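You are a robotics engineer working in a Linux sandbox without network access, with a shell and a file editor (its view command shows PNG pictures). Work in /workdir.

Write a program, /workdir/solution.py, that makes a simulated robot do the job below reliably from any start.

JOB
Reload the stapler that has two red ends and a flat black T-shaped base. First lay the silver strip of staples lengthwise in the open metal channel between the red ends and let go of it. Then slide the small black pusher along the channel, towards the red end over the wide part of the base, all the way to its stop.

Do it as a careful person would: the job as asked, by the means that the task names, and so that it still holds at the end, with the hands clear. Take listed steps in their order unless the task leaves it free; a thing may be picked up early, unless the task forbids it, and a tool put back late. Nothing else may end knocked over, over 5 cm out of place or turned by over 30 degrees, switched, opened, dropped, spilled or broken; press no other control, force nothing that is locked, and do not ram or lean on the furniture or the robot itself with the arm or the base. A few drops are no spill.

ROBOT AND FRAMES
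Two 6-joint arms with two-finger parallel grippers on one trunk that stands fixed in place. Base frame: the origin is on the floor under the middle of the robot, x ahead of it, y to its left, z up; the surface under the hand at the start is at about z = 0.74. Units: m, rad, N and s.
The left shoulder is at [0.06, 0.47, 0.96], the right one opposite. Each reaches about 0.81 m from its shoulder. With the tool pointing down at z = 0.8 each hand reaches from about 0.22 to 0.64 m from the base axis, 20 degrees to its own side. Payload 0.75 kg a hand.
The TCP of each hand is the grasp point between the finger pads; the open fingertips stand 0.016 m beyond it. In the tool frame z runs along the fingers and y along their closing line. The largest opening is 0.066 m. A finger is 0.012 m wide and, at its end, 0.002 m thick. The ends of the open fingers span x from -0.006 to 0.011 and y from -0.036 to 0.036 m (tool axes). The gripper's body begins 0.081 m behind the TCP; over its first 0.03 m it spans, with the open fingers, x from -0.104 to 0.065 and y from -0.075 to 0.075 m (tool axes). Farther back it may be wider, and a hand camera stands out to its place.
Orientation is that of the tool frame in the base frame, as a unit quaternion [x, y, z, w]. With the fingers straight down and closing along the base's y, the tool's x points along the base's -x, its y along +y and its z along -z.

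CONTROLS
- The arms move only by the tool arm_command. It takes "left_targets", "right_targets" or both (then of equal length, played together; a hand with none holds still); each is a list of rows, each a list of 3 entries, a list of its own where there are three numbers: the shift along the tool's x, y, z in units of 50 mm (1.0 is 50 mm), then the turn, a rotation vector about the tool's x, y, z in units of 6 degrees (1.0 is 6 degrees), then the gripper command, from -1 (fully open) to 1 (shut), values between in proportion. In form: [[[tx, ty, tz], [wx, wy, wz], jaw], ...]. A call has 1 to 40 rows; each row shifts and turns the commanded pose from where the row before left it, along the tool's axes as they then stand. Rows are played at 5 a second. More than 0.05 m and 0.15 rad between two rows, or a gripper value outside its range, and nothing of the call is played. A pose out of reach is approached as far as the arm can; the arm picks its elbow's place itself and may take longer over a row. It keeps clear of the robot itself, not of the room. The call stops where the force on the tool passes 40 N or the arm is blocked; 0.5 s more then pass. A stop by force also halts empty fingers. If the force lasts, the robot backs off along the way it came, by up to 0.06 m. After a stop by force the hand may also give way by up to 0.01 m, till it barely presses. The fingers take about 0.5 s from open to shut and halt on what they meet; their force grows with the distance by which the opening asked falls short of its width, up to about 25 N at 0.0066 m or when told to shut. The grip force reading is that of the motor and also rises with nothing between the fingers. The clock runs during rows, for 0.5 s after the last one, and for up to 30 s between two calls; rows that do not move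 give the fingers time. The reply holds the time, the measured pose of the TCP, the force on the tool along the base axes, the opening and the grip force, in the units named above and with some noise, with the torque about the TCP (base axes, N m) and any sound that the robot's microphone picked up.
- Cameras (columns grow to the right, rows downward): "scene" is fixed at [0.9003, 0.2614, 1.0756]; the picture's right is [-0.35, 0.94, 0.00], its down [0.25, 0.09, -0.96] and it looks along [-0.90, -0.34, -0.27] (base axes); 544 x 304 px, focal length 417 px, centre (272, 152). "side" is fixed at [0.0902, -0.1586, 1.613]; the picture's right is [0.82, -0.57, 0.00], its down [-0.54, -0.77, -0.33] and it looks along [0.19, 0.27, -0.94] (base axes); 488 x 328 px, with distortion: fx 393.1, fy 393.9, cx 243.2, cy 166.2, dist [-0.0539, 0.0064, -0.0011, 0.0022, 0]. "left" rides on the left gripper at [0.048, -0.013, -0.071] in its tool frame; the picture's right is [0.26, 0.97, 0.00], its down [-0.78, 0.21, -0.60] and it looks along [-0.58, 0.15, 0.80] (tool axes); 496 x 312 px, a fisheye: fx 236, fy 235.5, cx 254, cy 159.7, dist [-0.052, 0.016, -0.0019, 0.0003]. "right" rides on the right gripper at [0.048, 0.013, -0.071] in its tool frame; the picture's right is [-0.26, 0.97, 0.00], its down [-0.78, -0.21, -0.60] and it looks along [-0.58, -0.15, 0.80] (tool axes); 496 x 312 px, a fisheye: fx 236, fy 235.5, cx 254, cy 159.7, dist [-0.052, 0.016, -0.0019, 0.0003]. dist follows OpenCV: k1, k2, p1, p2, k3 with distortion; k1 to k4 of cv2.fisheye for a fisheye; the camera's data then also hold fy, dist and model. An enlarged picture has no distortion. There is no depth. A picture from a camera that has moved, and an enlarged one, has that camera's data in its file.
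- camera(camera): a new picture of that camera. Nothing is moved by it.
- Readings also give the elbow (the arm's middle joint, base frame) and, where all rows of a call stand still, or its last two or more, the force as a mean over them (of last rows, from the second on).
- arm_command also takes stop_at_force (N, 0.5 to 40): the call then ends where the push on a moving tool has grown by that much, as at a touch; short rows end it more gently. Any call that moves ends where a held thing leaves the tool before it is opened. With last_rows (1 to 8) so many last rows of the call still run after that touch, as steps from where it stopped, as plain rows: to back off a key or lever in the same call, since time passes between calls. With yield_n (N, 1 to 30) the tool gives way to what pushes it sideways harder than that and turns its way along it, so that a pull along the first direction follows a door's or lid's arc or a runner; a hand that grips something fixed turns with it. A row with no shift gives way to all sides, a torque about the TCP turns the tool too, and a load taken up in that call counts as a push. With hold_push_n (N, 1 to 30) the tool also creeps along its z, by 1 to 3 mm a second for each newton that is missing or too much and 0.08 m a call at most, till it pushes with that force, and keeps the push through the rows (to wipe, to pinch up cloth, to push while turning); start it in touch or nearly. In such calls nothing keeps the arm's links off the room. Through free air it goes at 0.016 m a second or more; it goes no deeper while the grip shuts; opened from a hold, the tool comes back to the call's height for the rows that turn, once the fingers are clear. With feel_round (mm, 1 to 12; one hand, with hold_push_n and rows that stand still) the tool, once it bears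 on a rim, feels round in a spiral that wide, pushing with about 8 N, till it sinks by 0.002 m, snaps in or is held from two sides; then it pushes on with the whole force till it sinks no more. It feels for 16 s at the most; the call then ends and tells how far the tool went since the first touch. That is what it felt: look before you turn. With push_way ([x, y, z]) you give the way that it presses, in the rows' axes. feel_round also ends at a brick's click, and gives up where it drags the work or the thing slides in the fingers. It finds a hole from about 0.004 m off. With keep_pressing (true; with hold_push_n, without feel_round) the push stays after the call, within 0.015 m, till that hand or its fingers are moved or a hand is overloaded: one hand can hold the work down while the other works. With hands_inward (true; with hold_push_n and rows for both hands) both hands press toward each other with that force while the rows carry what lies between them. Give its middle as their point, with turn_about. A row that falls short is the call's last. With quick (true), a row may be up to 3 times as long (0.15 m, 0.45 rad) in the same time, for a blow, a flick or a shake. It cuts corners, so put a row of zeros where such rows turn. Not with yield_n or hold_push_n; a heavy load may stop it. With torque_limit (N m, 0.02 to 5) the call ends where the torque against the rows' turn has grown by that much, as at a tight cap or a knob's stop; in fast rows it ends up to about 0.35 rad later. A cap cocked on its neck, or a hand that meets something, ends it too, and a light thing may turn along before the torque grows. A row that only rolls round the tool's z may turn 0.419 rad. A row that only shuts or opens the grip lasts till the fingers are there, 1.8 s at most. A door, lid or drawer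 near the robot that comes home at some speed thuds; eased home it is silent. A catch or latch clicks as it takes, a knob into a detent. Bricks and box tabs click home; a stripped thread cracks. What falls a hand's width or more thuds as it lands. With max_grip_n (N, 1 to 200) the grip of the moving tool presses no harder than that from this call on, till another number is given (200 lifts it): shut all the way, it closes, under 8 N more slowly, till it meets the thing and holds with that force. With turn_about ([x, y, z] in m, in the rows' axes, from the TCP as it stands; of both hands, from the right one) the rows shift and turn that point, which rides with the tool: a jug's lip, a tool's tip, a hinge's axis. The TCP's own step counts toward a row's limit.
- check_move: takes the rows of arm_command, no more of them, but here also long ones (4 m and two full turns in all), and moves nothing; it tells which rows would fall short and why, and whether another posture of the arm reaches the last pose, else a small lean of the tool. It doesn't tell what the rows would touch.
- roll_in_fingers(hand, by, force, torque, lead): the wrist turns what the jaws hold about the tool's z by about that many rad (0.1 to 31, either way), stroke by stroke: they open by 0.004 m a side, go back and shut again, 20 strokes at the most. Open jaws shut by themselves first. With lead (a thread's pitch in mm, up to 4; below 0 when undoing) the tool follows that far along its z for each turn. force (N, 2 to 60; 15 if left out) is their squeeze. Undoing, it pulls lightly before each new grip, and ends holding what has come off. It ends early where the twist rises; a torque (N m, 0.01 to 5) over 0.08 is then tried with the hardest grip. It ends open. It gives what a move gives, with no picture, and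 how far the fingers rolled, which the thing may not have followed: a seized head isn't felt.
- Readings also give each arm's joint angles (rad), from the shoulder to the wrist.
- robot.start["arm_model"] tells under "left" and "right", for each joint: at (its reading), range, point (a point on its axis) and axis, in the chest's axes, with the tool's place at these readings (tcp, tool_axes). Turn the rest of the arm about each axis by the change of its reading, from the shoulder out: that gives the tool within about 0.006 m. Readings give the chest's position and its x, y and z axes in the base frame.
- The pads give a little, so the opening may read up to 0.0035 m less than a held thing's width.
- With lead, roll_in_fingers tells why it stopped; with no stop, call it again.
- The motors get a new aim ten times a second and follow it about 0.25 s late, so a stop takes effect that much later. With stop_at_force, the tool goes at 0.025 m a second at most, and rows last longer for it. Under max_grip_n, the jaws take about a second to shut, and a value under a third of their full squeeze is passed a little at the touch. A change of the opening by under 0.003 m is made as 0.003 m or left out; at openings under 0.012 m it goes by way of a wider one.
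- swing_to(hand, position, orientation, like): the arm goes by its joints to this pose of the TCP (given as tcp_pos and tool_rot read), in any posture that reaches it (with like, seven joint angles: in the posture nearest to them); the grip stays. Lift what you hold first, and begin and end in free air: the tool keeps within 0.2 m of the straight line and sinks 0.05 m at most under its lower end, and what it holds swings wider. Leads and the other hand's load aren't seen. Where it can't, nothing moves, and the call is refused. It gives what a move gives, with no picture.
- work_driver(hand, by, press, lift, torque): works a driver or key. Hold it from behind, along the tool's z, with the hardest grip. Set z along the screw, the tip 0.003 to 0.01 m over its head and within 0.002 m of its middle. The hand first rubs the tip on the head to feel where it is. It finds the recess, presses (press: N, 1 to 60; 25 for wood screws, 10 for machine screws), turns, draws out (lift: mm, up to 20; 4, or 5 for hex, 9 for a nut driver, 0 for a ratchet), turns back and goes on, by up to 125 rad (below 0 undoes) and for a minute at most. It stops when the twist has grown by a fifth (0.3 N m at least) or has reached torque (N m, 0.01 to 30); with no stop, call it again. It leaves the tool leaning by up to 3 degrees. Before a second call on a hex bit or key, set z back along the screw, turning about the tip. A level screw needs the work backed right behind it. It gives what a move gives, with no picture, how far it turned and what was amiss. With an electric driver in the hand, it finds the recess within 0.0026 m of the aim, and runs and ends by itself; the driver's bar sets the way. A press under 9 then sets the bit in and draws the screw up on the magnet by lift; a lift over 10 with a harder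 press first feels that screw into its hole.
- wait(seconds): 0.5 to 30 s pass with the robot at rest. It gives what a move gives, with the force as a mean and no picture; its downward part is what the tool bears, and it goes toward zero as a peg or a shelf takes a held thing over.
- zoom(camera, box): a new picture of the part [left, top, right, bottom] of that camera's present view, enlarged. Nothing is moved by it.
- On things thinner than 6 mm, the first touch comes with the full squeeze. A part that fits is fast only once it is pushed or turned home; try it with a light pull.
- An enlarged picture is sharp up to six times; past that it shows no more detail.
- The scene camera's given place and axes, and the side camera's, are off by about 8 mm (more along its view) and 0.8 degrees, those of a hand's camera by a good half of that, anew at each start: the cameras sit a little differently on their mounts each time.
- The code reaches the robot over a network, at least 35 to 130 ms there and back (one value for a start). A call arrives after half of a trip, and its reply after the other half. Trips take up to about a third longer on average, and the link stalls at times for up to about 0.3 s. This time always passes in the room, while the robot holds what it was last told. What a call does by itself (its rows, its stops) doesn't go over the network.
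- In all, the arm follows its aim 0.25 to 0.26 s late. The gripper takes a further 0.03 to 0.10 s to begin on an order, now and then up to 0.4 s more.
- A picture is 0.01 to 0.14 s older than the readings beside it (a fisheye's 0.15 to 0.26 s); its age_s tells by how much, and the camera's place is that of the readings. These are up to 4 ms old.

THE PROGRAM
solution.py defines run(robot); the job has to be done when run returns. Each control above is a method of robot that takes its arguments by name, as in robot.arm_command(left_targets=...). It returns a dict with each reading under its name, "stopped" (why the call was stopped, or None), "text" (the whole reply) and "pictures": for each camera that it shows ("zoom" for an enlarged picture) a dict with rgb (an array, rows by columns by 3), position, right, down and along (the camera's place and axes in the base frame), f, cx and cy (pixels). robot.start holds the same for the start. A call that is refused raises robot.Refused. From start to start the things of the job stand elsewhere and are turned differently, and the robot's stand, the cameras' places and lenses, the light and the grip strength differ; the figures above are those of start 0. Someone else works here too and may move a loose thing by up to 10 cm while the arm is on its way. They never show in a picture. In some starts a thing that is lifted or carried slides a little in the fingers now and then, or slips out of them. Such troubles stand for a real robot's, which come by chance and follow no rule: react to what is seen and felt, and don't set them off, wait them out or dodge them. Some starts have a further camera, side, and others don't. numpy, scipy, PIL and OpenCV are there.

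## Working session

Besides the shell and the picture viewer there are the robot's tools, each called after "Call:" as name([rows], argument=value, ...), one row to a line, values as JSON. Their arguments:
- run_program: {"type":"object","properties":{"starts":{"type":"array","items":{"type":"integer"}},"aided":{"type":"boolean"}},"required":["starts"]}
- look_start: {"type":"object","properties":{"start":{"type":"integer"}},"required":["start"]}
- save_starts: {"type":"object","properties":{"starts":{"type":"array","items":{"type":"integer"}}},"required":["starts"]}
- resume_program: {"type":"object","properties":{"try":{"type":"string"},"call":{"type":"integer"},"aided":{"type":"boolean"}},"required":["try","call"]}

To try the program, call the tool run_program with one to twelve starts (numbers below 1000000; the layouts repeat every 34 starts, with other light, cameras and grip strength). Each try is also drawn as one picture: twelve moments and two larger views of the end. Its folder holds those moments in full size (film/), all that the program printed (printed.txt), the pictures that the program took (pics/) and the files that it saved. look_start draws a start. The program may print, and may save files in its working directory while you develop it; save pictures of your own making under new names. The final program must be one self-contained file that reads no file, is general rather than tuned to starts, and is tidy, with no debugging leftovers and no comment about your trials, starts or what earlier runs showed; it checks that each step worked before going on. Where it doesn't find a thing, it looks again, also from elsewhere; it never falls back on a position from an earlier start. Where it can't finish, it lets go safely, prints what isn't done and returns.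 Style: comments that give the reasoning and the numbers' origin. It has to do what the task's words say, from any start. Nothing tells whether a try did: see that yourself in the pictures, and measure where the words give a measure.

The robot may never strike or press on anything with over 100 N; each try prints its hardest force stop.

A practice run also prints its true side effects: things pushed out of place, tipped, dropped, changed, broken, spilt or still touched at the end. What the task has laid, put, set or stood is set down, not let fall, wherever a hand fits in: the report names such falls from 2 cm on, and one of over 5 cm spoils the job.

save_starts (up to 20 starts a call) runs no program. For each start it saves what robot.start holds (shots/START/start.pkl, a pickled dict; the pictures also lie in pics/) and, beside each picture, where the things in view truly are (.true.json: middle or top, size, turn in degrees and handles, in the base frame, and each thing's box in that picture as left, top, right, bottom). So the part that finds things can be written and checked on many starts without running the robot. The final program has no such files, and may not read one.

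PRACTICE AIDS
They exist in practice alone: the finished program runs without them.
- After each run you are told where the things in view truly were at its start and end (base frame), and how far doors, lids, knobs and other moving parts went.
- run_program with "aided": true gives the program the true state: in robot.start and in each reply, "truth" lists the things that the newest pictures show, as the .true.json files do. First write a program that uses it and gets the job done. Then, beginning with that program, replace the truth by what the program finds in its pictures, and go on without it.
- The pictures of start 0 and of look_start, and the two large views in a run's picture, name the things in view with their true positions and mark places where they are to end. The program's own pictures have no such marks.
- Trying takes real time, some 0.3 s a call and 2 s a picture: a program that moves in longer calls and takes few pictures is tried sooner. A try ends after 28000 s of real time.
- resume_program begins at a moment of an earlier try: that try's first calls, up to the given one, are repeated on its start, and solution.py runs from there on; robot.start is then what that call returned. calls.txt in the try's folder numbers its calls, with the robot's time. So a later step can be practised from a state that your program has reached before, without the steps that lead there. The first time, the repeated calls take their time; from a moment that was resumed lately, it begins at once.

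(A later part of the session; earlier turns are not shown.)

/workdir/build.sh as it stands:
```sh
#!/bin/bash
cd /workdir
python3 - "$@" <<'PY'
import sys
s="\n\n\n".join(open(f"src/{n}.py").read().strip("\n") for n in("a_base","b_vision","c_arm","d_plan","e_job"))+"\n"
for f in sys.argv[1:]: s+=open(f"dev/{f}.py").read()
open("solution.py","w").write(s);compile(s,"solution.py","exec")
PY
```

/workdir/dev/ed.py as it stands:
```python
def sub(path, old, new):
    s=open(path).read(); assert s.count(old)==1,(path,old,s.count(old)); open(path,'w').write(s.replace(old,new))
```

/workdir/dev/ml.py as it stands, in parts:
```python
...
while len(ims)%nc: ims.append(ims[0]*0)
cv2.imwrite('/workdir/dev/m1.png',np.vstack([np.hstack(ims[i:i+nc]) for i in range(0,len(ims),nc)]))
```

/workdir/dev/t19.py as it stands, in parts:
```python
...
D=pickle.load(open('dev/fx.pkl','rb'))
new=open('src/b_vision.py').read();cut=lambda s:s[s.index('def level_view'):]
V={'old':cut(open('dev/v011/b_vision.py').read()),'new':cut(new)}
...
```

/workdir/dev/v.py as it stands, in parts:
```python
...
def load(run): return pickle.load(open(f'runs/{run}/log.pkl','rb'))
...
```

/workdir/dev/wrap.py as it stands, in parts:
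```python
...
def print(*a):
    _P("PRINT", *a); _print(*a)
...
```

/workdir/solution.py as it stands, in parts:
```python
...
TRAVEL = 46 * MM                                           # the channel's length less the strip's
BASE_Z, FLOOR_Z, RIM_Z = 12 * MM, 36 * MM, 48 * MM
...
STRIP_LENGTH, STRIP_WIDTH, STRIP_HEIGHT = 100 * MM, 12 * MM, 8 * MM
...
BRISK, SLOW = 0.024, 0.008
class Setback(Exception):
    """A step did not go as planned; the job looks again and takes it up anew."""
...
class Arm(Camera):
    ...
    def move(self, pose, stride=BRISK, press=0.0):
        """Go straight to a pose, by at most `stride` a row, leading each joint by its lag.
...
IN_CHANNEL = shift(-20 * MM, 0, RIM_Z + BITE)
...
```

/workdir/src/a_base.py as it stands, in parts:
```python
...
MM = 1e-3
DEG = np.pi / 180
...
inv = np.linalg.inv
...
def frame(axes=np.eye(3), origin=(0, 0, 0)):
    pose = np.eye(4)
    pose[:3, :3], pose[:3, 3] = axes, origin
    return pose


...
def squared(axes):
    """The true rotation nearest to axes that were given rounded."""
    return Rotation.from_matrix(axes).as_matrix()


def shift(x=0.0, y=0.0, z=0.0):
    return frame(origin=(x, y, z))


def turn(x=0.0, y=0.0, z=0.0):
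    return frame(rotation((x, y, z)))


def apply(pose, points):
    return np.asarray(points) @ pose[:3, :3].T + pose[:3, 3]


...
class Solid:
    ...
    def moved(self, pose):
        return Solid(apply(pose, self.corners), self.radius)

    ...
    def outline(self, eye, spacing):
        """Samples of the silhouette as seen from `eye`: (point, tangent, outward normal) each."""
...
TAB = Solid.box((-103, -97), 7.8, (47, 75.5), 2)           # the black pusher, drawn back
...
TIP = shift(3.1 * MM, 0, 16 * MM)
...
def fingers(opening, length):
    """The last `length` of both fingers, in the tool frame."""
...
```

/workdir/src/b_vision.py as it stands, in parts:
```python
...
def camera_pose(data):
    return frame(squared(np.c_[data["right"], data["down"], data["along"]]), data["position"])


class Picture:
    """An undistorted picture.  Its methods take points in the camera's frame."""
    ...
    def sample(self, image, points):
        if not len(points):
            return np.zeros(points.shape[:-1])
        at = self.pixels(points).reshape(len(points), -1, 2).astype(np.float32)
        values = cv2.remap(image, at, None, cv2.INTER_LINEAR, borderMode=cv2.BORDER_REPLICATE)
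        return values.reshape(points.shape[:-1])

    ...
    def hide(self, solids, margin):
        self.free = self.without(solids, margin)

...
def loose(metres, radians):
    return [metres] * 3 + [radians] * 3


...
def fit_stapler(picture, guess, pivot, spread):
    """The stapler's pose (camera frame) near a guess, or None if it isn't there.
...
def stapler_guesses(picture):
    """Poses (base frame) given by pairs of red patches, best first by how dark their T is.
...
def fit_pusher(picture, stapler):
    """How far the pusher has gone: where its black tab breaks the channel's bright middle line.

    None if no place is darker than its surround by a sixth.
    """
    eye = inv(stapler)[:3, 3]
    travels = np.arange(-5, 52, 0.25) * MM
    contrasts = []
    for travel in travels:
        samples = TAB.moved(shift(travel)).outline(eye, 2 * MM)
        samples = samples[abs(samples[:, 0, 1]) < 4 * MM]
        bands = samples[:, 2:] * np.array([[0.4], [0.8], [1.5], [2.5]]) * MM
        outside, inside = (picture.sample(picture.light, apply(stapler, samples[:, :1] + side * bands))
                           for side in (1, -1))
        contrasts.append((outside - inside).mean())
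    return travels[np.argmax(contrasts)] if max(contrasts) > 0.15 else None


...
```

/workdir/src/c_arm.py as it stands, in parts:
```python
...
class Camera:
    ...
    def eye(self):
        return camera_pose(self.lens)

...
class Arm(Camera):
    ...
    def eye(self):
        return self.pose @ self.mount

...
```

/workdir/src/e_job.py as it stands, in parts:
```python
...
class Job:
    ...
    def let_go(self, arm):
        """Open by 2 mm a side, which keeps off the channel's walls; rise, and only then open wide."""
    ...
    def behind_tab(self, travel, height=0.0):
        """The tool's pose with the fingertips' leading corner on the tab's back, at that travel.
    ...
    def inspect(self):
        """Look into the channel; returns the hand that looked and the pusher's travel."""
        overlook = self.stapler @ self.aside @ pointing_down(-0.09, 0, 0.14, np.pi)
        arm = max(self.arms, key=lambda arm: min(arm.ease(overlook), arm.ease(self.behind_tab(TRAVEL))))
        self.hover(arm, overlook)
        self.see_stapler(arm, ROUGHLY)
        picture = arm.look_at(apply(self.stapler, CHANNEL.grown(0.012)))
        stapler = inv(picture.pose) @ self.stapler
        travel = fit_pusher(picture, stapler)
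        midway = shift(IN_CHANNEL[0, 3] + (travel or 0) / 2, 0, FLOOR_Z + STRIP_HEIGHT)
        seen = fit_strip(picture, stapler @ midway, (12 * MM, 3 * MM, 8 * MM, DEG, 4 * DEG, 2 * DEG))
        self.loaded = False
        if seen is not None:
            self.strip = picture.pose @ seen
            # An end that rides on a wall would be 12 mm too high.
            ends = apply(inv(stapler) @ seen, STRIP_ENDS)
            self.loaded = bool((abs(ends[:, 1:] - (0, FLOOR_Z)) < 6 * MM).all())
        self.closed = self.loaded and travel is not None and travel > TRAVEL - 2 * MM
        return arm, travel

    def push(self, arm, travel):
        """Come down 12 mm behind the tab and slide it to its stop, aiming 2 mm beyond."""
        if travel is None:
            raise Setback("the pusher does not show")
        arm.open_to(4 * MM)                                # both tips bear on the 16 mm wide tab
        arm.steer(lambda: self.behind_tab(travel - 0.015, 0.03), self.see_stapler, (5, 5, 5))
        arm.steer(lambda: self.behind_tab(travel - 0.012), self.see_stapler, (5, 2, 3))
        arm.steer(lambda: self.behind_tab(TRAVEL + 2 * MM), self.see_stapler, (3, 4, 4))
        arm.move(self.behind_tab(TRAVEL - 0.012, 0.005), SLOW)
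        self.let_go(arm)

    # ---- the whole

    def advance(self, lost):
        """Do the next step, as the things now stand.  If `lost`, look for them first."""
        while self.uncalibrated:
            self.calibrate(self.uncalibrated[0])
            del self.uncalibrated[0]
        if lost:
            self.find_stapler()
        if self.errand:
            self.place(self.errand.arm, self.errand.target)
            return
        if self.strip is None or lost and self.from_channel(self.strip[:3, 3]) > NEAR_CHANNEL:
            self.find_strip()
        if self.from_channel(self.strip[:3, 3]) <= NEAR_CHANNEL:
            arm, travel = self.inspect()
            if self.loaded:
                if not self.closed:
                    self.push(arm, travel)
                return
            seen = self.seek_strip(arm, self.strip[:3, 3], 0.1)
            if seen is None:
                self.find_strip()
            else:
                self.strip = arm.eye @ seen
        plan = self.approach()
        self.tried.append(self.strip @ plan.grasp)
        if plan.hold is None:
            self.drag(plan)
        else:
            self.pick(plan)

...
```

View /workdir/runs/027_start1085/film.png

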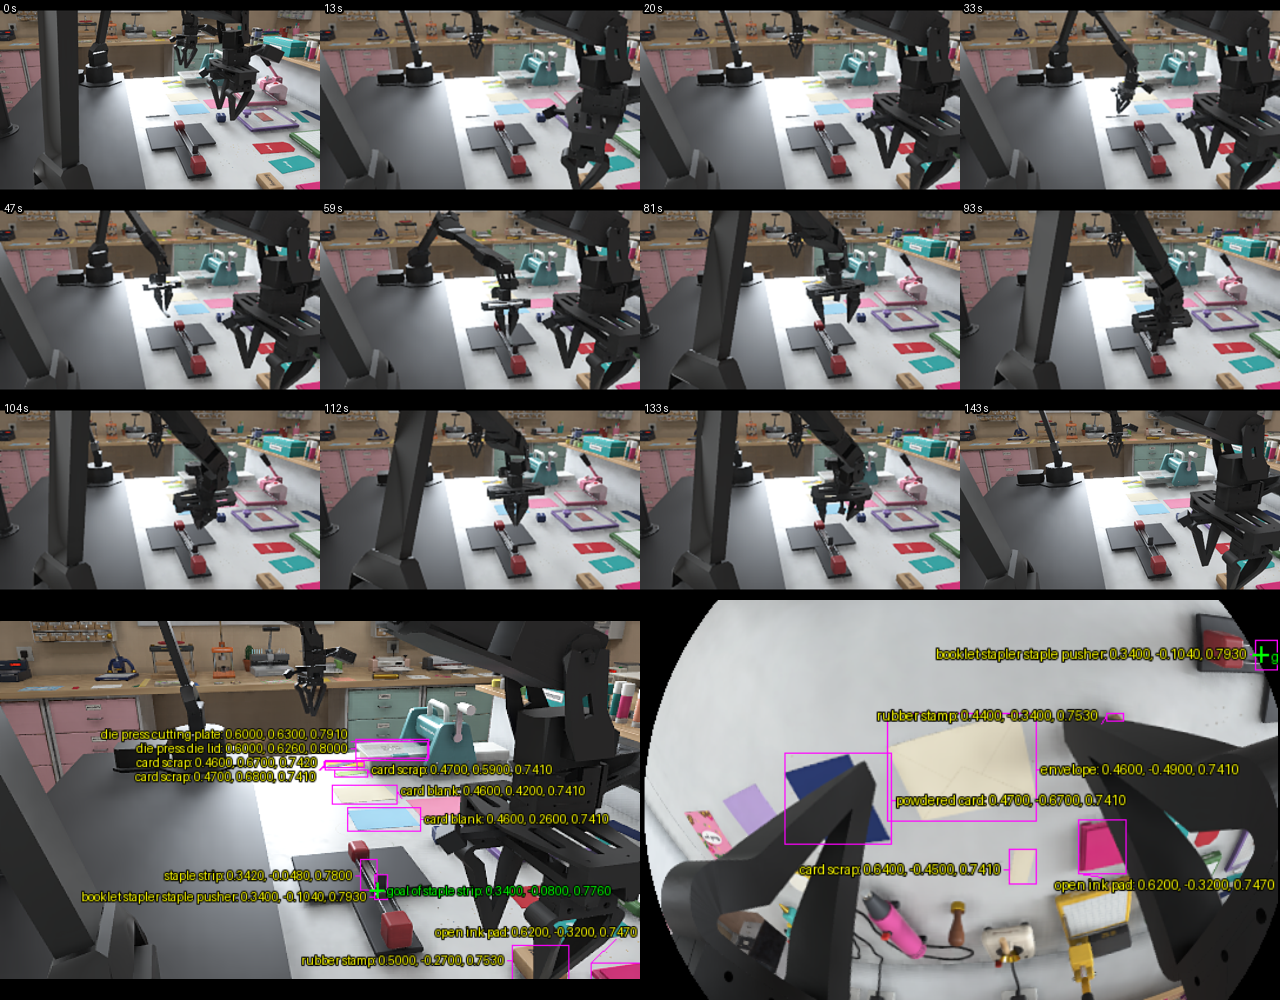

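```bash
cd /workdir/runs/027_start1085/pics && python3 - <<'E'
import cv2,numpy as np
ims=[]
for n in ('058','064','072','082','096','103'):
    im=cv2.imread(n+'_zoom.png');s=min(420/im.shape[1],330/im.shape[0])
    im=cv2.resize(im,None,fx=s,fy=s,interpolation=cv2.INTER_AREA);im=(255*(im/255)**.65).astype(np.uint8)
    c=np.zeros((330,420,3),np.uint8);c[:im.shape[0],:im.shape[1]]=im;cv2.putText(c,n,(5,20),0,.6,(0,255,255),2);ims.append(c)
cv2.imwrite('/workdir/dev/m1.png',np.vstack([np.hstack(ims[:3]),np.hstack(ims[3:])]))
E
cd /workdir && ./build.sh wrap
```

```text
(no output)
```

View /workdir/dev/m1.png

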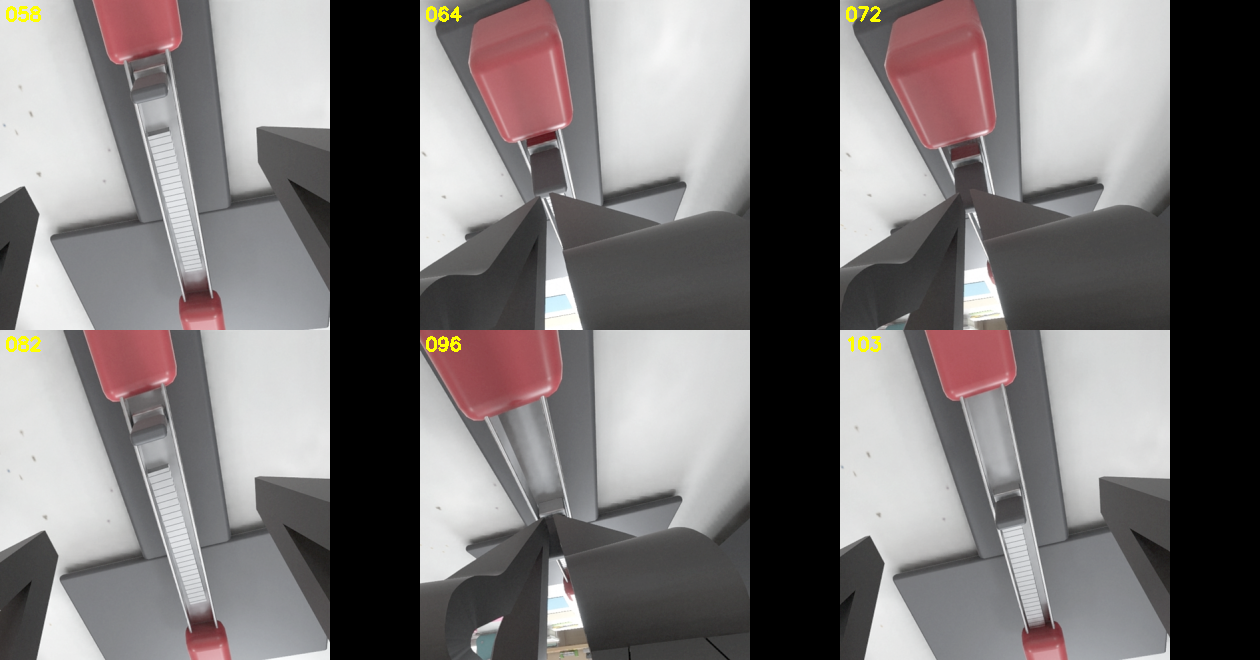

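Call:
run_program(starts=[1085], aided=true)

```text
start 1085: the program ran to its end; ended at 133 s after 81 calls; force stops 0; side effects: none; picture: runs/028_start1085/film.png
truly, at the start (base frame, m): staple strip middle [0.297, 0.214, 0.744], turned 89.0 degrees; booklet stapler staple channel top [0.34, -0.08, 0.776], turned -180.0 degrees; booklet stapler staple pusher middle [0.34, -0.15, 0.793], slid to 0.0 (shut 0.0, open 0.046); rubber stamp middle [0.44, -0.34, 0.753], turned -84.0 degrees; rubber stamp middle [0.5, -0.27, 0.753], turned -90.0 degrees; booklet stapler arm middle [0.34, -0.01, 0.785], turned to -0.0 degrees (shut 0.0, open 5.0); ink cube middle [0.54, 0.12, 0.755], turned -100.0 degrees; card blank middle [0.46, 0.26, 0.741], turned -91.0 degrees; booklet stapler middle [0.34, -0.05, 0.765], turned -180.0 degrees; open ink pad middle [0.62, -0.32, 0.747], turned -90.0 degrees; envelope middle [0.46, -0.49, 0.741], turned -88.0 degrees; gift tag middle [0.633, -0.19, 0.741], turned -85.0 degrees; card blank middle [0.62, 0.3, 0.741], turned -91.0 degrees; card blank middle [0.46, 0.42, 0.741], turned -88.0 degrees; gift tag middle [0.633, -0.1, 0.741], turned -94.0 degrees; stamp platform lid middle [0.702, 0.09, 0.762], turned to -0.8 degrees (shut 0.0, open 168.0)
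truly, at the end (base frame, m): staple strip middle [0.34, -0.046, 0.78], turned -180.0 degrees; booklet stapler staple channel top [0.34, -0.078, 0.776], turned -180.0 degrees; booklet stapler staple pusher middle [0.34, -0.102, 0.793], slid to 0.046 (shut 0.0, open 0.046); envelope middle [0.46, -0.49, 0.741], turned -88.0 degrees; rubber stamp middle [0.44, -0.34, 0.753], turned -84.0 degrees; card blank middle [0.46, 0.42, 0.741], turned -88.0 degrees; card scrap middle [0.47, 0.59, 0.741], turned -80.0 degrees; card blank middle [0.46, 0.26, 0.741], turned -91.0 degrees; rubber stamp middle [0.5, -0.27, 0.753], turned -90.0 degrees; powdered card middle [0.47, -0.67, 0.741], turned -92.0 degrees; card scrap middle [0.46, 0.67, 0.742], turned -65.0 degrees; card scrap middle [0.47, 0.68, 0.741], turned -110.0 degrees; die press die lid middle [0.6, 0.626, 0.8], turned to -0.7 degrees (shut 0.0, open 115.0); die press cutting plate middle [0.6, 0.63, 0.791], slid to 0.0 (shut 0.0, open 0.28); card scrap middle [0.64, -0.45, 0.741], turned -105.0 degrees; open ink pad middle [0.62, -0.32, 0.747], turned -90.0 degrees
truly, parts that move: booklet stapler staple pusher slides from 0 (shut) to 46 (open) mm: 0 at the start, 0 to 46 on the way, 46 at the end; booklet stapler arm turns from 0 (shut) to 5 (open) degrees: -0 at the start, -0 to -0 on the way, -0 at the end; stamp platform lid turns from 0 (shut) to 168 (open) degrees: -0.8 at the start, -0.8 to -0.8 on the way, -0.8 at the end; die press die lid turns from 0 (shut) to 115 (open) degrees: -0.7 at the start, -0.7 to -0.7 on the way, -0.7 at the end; die press cutting plate slides from 0 (shut) to 280 (open) mm: 0 at the start, 0 to 0 on the way, 0 at the end
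Setback: the strip is not where it was
Done: the strip lies in the channel and the pusher is at its stop.
```

```bash
cd /workdir && cp dev/solution_v27.py solution.py; awk '/>> push/{f=1} f' runs/028_start1085/out.txt | grep -v "fit_s" | sed 's/  */ /g; s/\[ /[/g' | cut -c1-130 | head -40
```

```text
>> push right 
 open_to 0.004 0.0042 cpu 0.0
#64 t=105.3 right move [-4.3 -33.5 -45.7 26. 2.8 -0.3] miss [-1.5 1. -1.7] w 0.0042 F [4.5, 3.9, 2.2]
 see_stapler tips [-125.5 6.6 85.7] skew [-2. -1.3 1.2] cpu 0.5
#66 t=107.2 right move [6.6 0.8 4.3 1. -1.1 -0.9] miss [-2.9 -0.5 -2.8] w 0.0042 F [8.7, 7.7, -5.6]
 see_stapler tips [-125.3 2.7 86.8] skew [-1.8 -1.3 1.2] cpu 0.5
#68 t=110.0 right move [2.7 3.5 -26.8 0.2 -0.6 -0.1] miss [0.6 0.8 2.6] w 0.0042 F [1.6, 1.0, 5.6]
#69 t=111.2 right move [-0.6 -0.8 -2.6 -0.5 0.3 -0.3] miss [1.1 0.2 0.6] w 0.0042 F [-9.6, -7.6, 2.8]
 see_stapler tips [-121.5 0.4 60.7] skew [-1.7 -0.9 1.5] cpu 0.4
 TRUTH staple strip [0.34, -0.048, 0.78] -180.0
#71 t=115.1 right move [0.6 61. -0.7 -0. -0.2 0.1] miss [-0.4 -2.8 -1.9] w 0.0042 F [-8.8, -12.1, 2.5]
#72 t=116.3 right move [0.4 2.8 1.9 0.5 -0.1 0.2] miss [-0.7 -2.6 -2.7] w 0.0042 F [-9.7, -12.6, 3.0]
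 TRUTH staple strip [0.34, -0.046, 0.78] -180.0
 TRUTH booklet stapler [0.34, -0.048, 0.765] -180.0
#73 t=117.5 right move [0.7 2.6 2.7 0.5 -0.2 -0. ] miss [0. -0.9 -1.7] w 0.0042 F [-1.0, -6.2, -3.1]
 see_stapler tips [-60.7 -1.1 58.3] skew [-1.8 -1.4 1.2] cpu 0.4
#75 t=119.9 right move [-1.2 -13.8 6.7 0.3 0.3 0.1] miss [0.4 0.1 -1.7] w 0.0042 F [8.7, 10.3, -6.8]
>> let_go right
#76 t=121.9 right move [0. 0. 73.2 0. 0. 0. ] miss [0.3 0.9 -0.3] w 0.0042 F [-0.2, -0.9, -8.9]
 open_to 0.066 0.066 cpu 0.0
#78 t=125.9 right move [-0.6 -16.8 2.7 -24.2 -0.4 0.8] miss [-2.4 1.7 -0.4] w 0.066 F [-10.3, -12.7, -1.0]
 see_stapler tips [-89.5 -2.8 141.6] skew [-1.4 -2.2 0.4] cpu 0.6
#80 fit35 fit_pusher 0.04525 
 inspect right travel 0.04525 loaded True ends [[-43.6 -0.7 36. ] [56.4 -0.9 36. ]] cpu 0.9
>> recover
>> let_go left
>> let_go right
#81 t=132.9 right move [-10.7 -308.7 56.9 -2.7 0.3 -89. ] miss [-0.3 1.4 2.3] w 0.066 F [9.8, 1.3, -1.3]
PRINT Done: the strip lies in the channel and the pusher is at its stop.
```

```bash
cd /workdir && cat > dev/t29.py <<'E'
import json,sys
__name__='x'
for n in("a_base","b_vision"): exec(open(f"src/{n}.py").read())
np.set_printoptions(precision=1,suppress=True)
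W=shift(.34,-.05,.74)@turn(z=np.pi/2)
for n in ('057','062','064','072','081','087','092','096'):
    d=json.load(open(f'runs/027_start1085/pics/{n}_zoom.json'));d['rgb']=cv2.imread(f'runs/027_start1085/pics/{n}_zoom.png')[...,::-1]
    P=camera_pose(d);p=Picture(d,P)
    mount=frame(squared(np.c_[[-0.26,0.97,0],[-0.78,-0.21,-0.60],[-0.58,-0.15,0.80]]),[.048,.013,-.071])
    p.hide([f.moved(inv(mount)) for f in fingers(.066 if n in('057','081') else .004,.085)],4*MM)
    s=fit_stapler(p,inv(P)@W,inv(mount),loose(15*MM,4*DEG))
    print(n,'read eye',(inv(W)@P)[:3,3]/MM,'read tips',(inv(W)@P@inv(mount)@TIP)[:3,3]/MM,'| seen eye',None if s is None else inv(s)[:3,3]/MM,'tips',None if s is None else (inv(s)@inv(mount)@TIP)[:3,3]/MM)
E
python3 dev/t29.py; python3 -c "
import cv2
im=cv2.imread('runs/027_start1085/film/07_93s.png');print(im.shape);h,w=im.shape[:2]
cv2.imwrite('dev/m2.png',cv2.resize(im[int(h*.1):,int(w*.35):int(w*.85)],None,fx=1.8,fy=1.8))"
```

```text
057 read eye [-140.4   12.1  224.6] read tips [-96.8  -1.7 137.1] | seen eye [-129.4   13.7  222.6] tips [-87.5  -3.1 134.7]
062 read eye [-191.2   14.2  149.1] read tips [-113.9    3.5   88.5] | seen eye [-181.4   17.6  149.5] tips [-106.1    7.2   86.5]
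064 read eye [-189.1    7.2  152.1] read tips [-111.2   -6.2   92.9] | seen eye [-179.6   10.9  152. ] tips [-103.4   -1.7   90.4]
072 read eye [-183.3    7.7  134.5] read tips [-104.3   -7.2   77.2] | seen eye [-173.5   11.9  135. ] tips [-96.   -2.5  75.4]
081 read eye [-131.7   10.   215.4] read tips [-87.1  -2.2 128.2] | seen eye [-121.3   11.7  213.5] tips [-78.2  -3.4 126. ]
087 read eye [-204.4   11.1  150.3] read tips [-127.3   -0.3   89.7] | seen eye [-195.5   14.1  149.9] tips [-120.1    3.    87.2]
092 read eye [-200.5   10.3  123.8] read tips [-123.    -3.7   64.3] | seen eye [-191.4   12.7  123.2] tips [-115.2   -0.3   61.8]
096 read eye [-143.8    7.9  121.8] read tips [-66.6  -6.3  61.9] | seen eye [-132.9   12.   121.2] tips [-57.2  -1.7  59.3]
(400, 640, 3)
```

View /workdir/dev/m2.png

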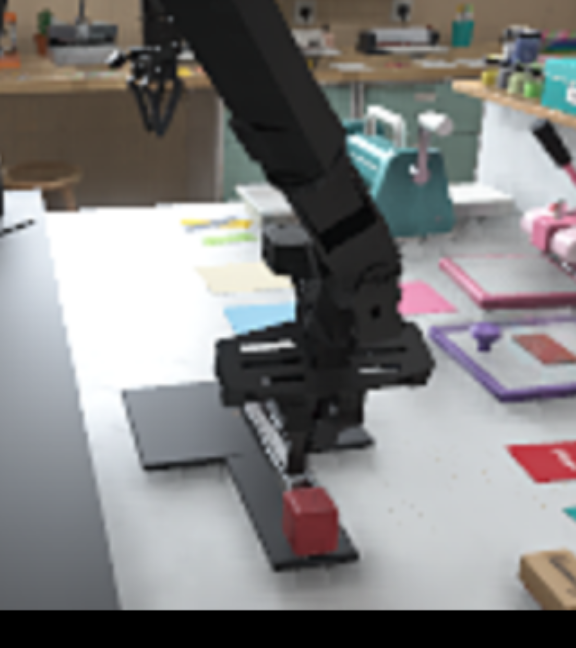

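```bash
cd /workdir && cat > dev/t30.py <<'E'
# collect all pusher pictures: (tag, data, stapler pose in camera, true travel)
import json,sys,glob,pickle,os,re
for n in("a_base","b_vision"): exec(open(f"src/{n}.py").read())
def load(f):
    d=json.load(open(f[:-3]+'json'));d['rgb']=cv2.imread(f)[...,::-1].copy();return d
def one(d):
    cv2.setNumThreads(1);o=[]
    if os.path.exists(d+'/log.pkl'):
        st,L,F=pickle.load(open(d+'/log.pkl','rb'))
        for name,n,pose,free,guess,a,r in F:
            if name=='fit_pusher': o.append([f'{d[5:]}#{n}',dict(L[n-1][2]['pictures']['zoom']),guess])
    else:
        fs=sorted(glob.glob(d+'/pics/*_zoom.png'))
        for a,b in zip(fs,fs[1:]):
            if int(a[-12:-9])+1!=int(b[-12:-9]): continue
            A=json.load(open(a[:-3]+'json'));P=camera_pose(A)
            if not .945<P[2,3]<.985: continue
            A=load(a);p=Picture(A,P)
            for g in stapler_guesses(p)[:1]:
                s=fit_stapler(p,inv(P)@g,inv(P)@g,loose(15*MM,4*DEG))
                if s is not None and -.17<inv(s)[0,3]<-.09:
                    B=load(b);o.append([f'{d[5:]}/{b[-12:-9]}',B,inv(camera_pose(B))@P@s])
    return o
import multiprocessing as mp
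D=[d for d in sorted(glob.glob('runs/0*')) if d[5:8]>='010']
with mp.Pool(os.cpu_count()) as p: R=p.map(one,D)
print(len(D),sum(map(len,R)),[ (d[5:],len(r)) for d,r in zip(D,R) if len(r)!=2][:40])
pickle.dump(R,open('/tmp/pusher.pkl','wb'))
E
python3 dev/t30.py 2>&1 | tail -3
```

```text
125 278 [('010_start21', 0), ('012_start12', 0), ('013_start12', 0), ('015_start43', 0), ('016_start10', 3), ('016_start2', 3), ('016_start3', 3), ('016_start5', 3), ('016_start7', 0), ('016_start8', 4), ('017_start8', 3), ('019_start1052', 22), ('020_start1052', 0), ('021_start1052', 14), ('027_start1085', 3)]
```

```bash
cd /workdir && cat > dev/t31.py <<'E'
import pickle,os,sys
for n in("a_base","b_vision"): exec(open(f"src/{n}.py").read())
R=pickle.load(open('/tmp/pusher.pkl','rb'))
S=[]
for r in R:
    for i,(tag,d,s) in enumerate(r):
        if '1052' in tag: t=0
        elif len(r)==2 or '1085' in tag: t=46 if i==len(r)-1 else 0
        elif i==0: t=0
        elif i==len(r)-1: t=46
        else: continue
        S.append((tag,d,s,t))
travels=np.arange(-5,52,.5)*MM
def parts(a):
    cv2.setNumThreads(1)
    tag,d,stapler,t=a;picture=Picture(d,np.eye(4));eye=inv(stapler)[:3,3];C=[]
    for travel in travels:
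        samples=TAB.moved(shift(travel)).outline(eye,2*MM)
        samples=samples[abs(samples[:,0,1])<4*MM]
        bands=samples[:,2:]*np.array([[0.4],[0.8],[1.5],[2.5]])*MM
        o,i=(picture.sample(picture.light,apply(stapler,samples[:,:1]+side*bands)) for side in(1,-1))
        C.append((o-i).mean())
    return np.array(C)
if __name__=='__main__':
    import multiprocessing as mp
    with mp.Pool(os.cpu_count()) as p: C=p.map(parts,S)
    rows=[]
    for k,(a,c) in enumerate(zip(S,C)):
        near=abs(travels/MM-a[3])<=2
        far=abs(travels/MM-a[3])>4
        rows.append((round(c[near].max()-c[far].max(),2),round(c[near].max(),2),round(travels[far][c[far].argmax()]/MM),a[3],a[0],k))
    for t in(0,46):
        rr=sorted(r for r in rows if r[3]==t);print(t,len(rr),np.percentile([r[0] for r in rr],[5,50]),np.percentile([r[1] for r in rr],[0,5,50]))
        for r in rr[:5]: print('  ',*r)
E
python3 dev/t31.py
```

```text
0 154 [0.0265     0.25999999] [0.         0.34       0.52999997]
   -0.44 0.16 4 0 014_start15#78 44
   -0.04 0.34 15 0 027_start1085/058 264
   -0.01 0.0 8 0 021_start1052/217 175
   -0.01 0.0 14 0 021_start1052/989 179
   -0.01 0.0 15 0 021_start1052/118 169
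46 117 [0.44999999 0.51999998] [0.         0.58799998 0.68000001]
   -0.65 -0.0 0 46 016_start8#73 93
   0.35 0.54 27 46 017_start7#109 95
   0.36 0.53 42 46 026_start1035#117 243
   0.39 0.56 36 46 022_start117#97 183
   0.42 0.6 42 46 027_start1086/131 268
```

```bash
cd /workdir && cat >> dev/t31.py <<'E'
    print('without the resumed experiments')
    for r in sorted(r for r in rows if r[3]==0 and '1052' not in r[4])[:7]: print('  ',*r)
    m=sorted((round(float(c.max()-c[travels>.044].max()),2),round(float(c[travels>.044].max()),2),a[0]) for a,c in zip(S,C) if a[3]==0 and '1052' not in a[0])
    print('false closed margin',m[:3],max(x[1] for x in m))
    print('at stop',np.percentile([travels[c.argmax()]/MM for a,c in zip(S,C) if a[3]==46 and c[-14:].max()>.1],[0,5,50,95,100]))
E
python3 dev/t31.py | tail -10; grep -h "inspect" runs/014_start15/out.txt runs/016_start8/out.txt | cut -c1-60
```

```text
without the resumed experiments
   -0.44 0.16 4 0 014_start15#78 44
   -0.04 0.34 15 0 027_start1085/058 264
   0.01 0.34 16 0 028_start1085#62 269
   0.02 0.42 15 0 024_start1020/069 198
   0.03 0.32 18 0 019_start1045/107 128
   0.03 0.37 16 0 027_start1085/082 265
   0.07 0.4 18 0 010_start13#47 6
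false closed margin [(0.26, 0.06, '019_start1045/107'), (0.29, 0.04, '018_start54#45'), (0.29, 0.04, '028_start1085#62')] 0.17
at stop [44.5 45.  46.  46.5 47. ]
   inspect right travel 0.0045000000000000005 loaded True en
   inspect right travel 0.04575 loaded True ends [[-56.4  -2
   inspect right travel -0.00025 loaded False ends [[ 23.7 -
   inspect right travel 0.001 loaded False ends [[ 32.3 -31.
   inspect right travel -0.00025 loaded False ends [[-70.  -
   inspect right travel 0.0 loaded False ends [[-73.9 -24.4 
```

```bash
cd /workdir && python3 - <<'E'
import sys;sys.path.insert(0,'dev')
from ed import sub
p='src/e_job.py'
sub(p,'''        """Look into the channel; returns the hand that looked and the pusher's travel."""
''','''        """Look into the channel with the hand that best reaches the pusher, and return that hand."""
''')
sub(p,'''        midway = shift(IN_CHANNEL[0, 3] + (travel or 0) / 2, 0, FLOOR_Z + STRIP_HEIGHT)
''','''        midway = shift(IN_CHANNEL[0, 3] + travel / 2, 0, FLOOR_Z + STRIP_HEIGHT)
''')
sub(p,'''        self.closed = self.loaded and travel is not None and travel > TRAVEL - 2 * MM
        return arm, travel

    def push(self, arm, travel):
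        """Come down 12 mm behind the tab and slide it to its stop, aiming 2 mm beyond."""
        if travel is None:
            raise Setback("the pusher does not show")
''','''        self.closed = self.loaded and travel > TRAVEL - 2 * MM
        return arm

    def push(self, arm):
        """Slide the tab to its stop, aiming 2 mm beyond, and look whether it stays there.

        The fingers come down 12 mm behind its rearmost place, which is free wherever it stands.
        """
''')
sub(p,'self.behind_tab(travel - 0.015, 0.03)','self.behind_tab(-0.015, 0.03)')
sub(p,'self.behind_tab(travel - 0.012), self','self.behind_tab(-0.012), self')
sub(p,'''        arm.move(self.behind_tab(TRAVEL - 0.012, 0.005), SLOW)
        self.let_go(arm)
''','''        arm.move(self.behind_tab(TRAVEL - 0.012, 0.005), SLOW)
        self.let_go(arm)
        self.inspect()
        if not self.closed:
            raise Setback("the pusher does not show at its stop, with the strip before it")
''')
sub(p,'''            arm, travel = self.inspect()
''','''            arm = self.inspect()
''')
sub(p,'self.push(arm, travel)','self.push(arm)')
p='src/b_vision.py'
sub(p,'''    None if no place is darker than its surround by a sixth.
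''','''    It counts as not moved if no place is darker than its surround by a fifth.
''')
sub(p,'if max(contrasts) > 0.15 else None','if max(contrasts) > 0.22 else 0.0')
E
sed -i 's/^_wrapm("inspect".*/_wrapm("inspect", lambda s, a, r: (r.name, "closed", s.closed, "loaded", s.loaded, "ends", (apply(inv(s.stapler) @ s.strip, STRIP_ENDS) \/ MM).round(1)))/' dev/wrap.py
./build.sh && awk 'length>108' solution.py; cp solution.py dev/solution_v29.py; diff dev/solution_v27.py solution.py | grep -c '^[<>]'; grep -n "travel" src/e_job.py
```

```text
32
324:    def behind_tab(self, travel, height=0.0):
325:        """The tool's pose with the fingertips' leading corner on the tab's back, at that travel.
330:        back = TAB.corners[:, 0].min() - TAB.radius + travel
341:        travel = fit_pusher(picture, stapler)
342:        midway = shift(IN_CHANNEL[0, 3] + travel / 2, 0, FLOOR_Z + STRIP_HEIGHT)
350:        self.closed = self.loaded and travel > TRAVEL - 2 * MM
```

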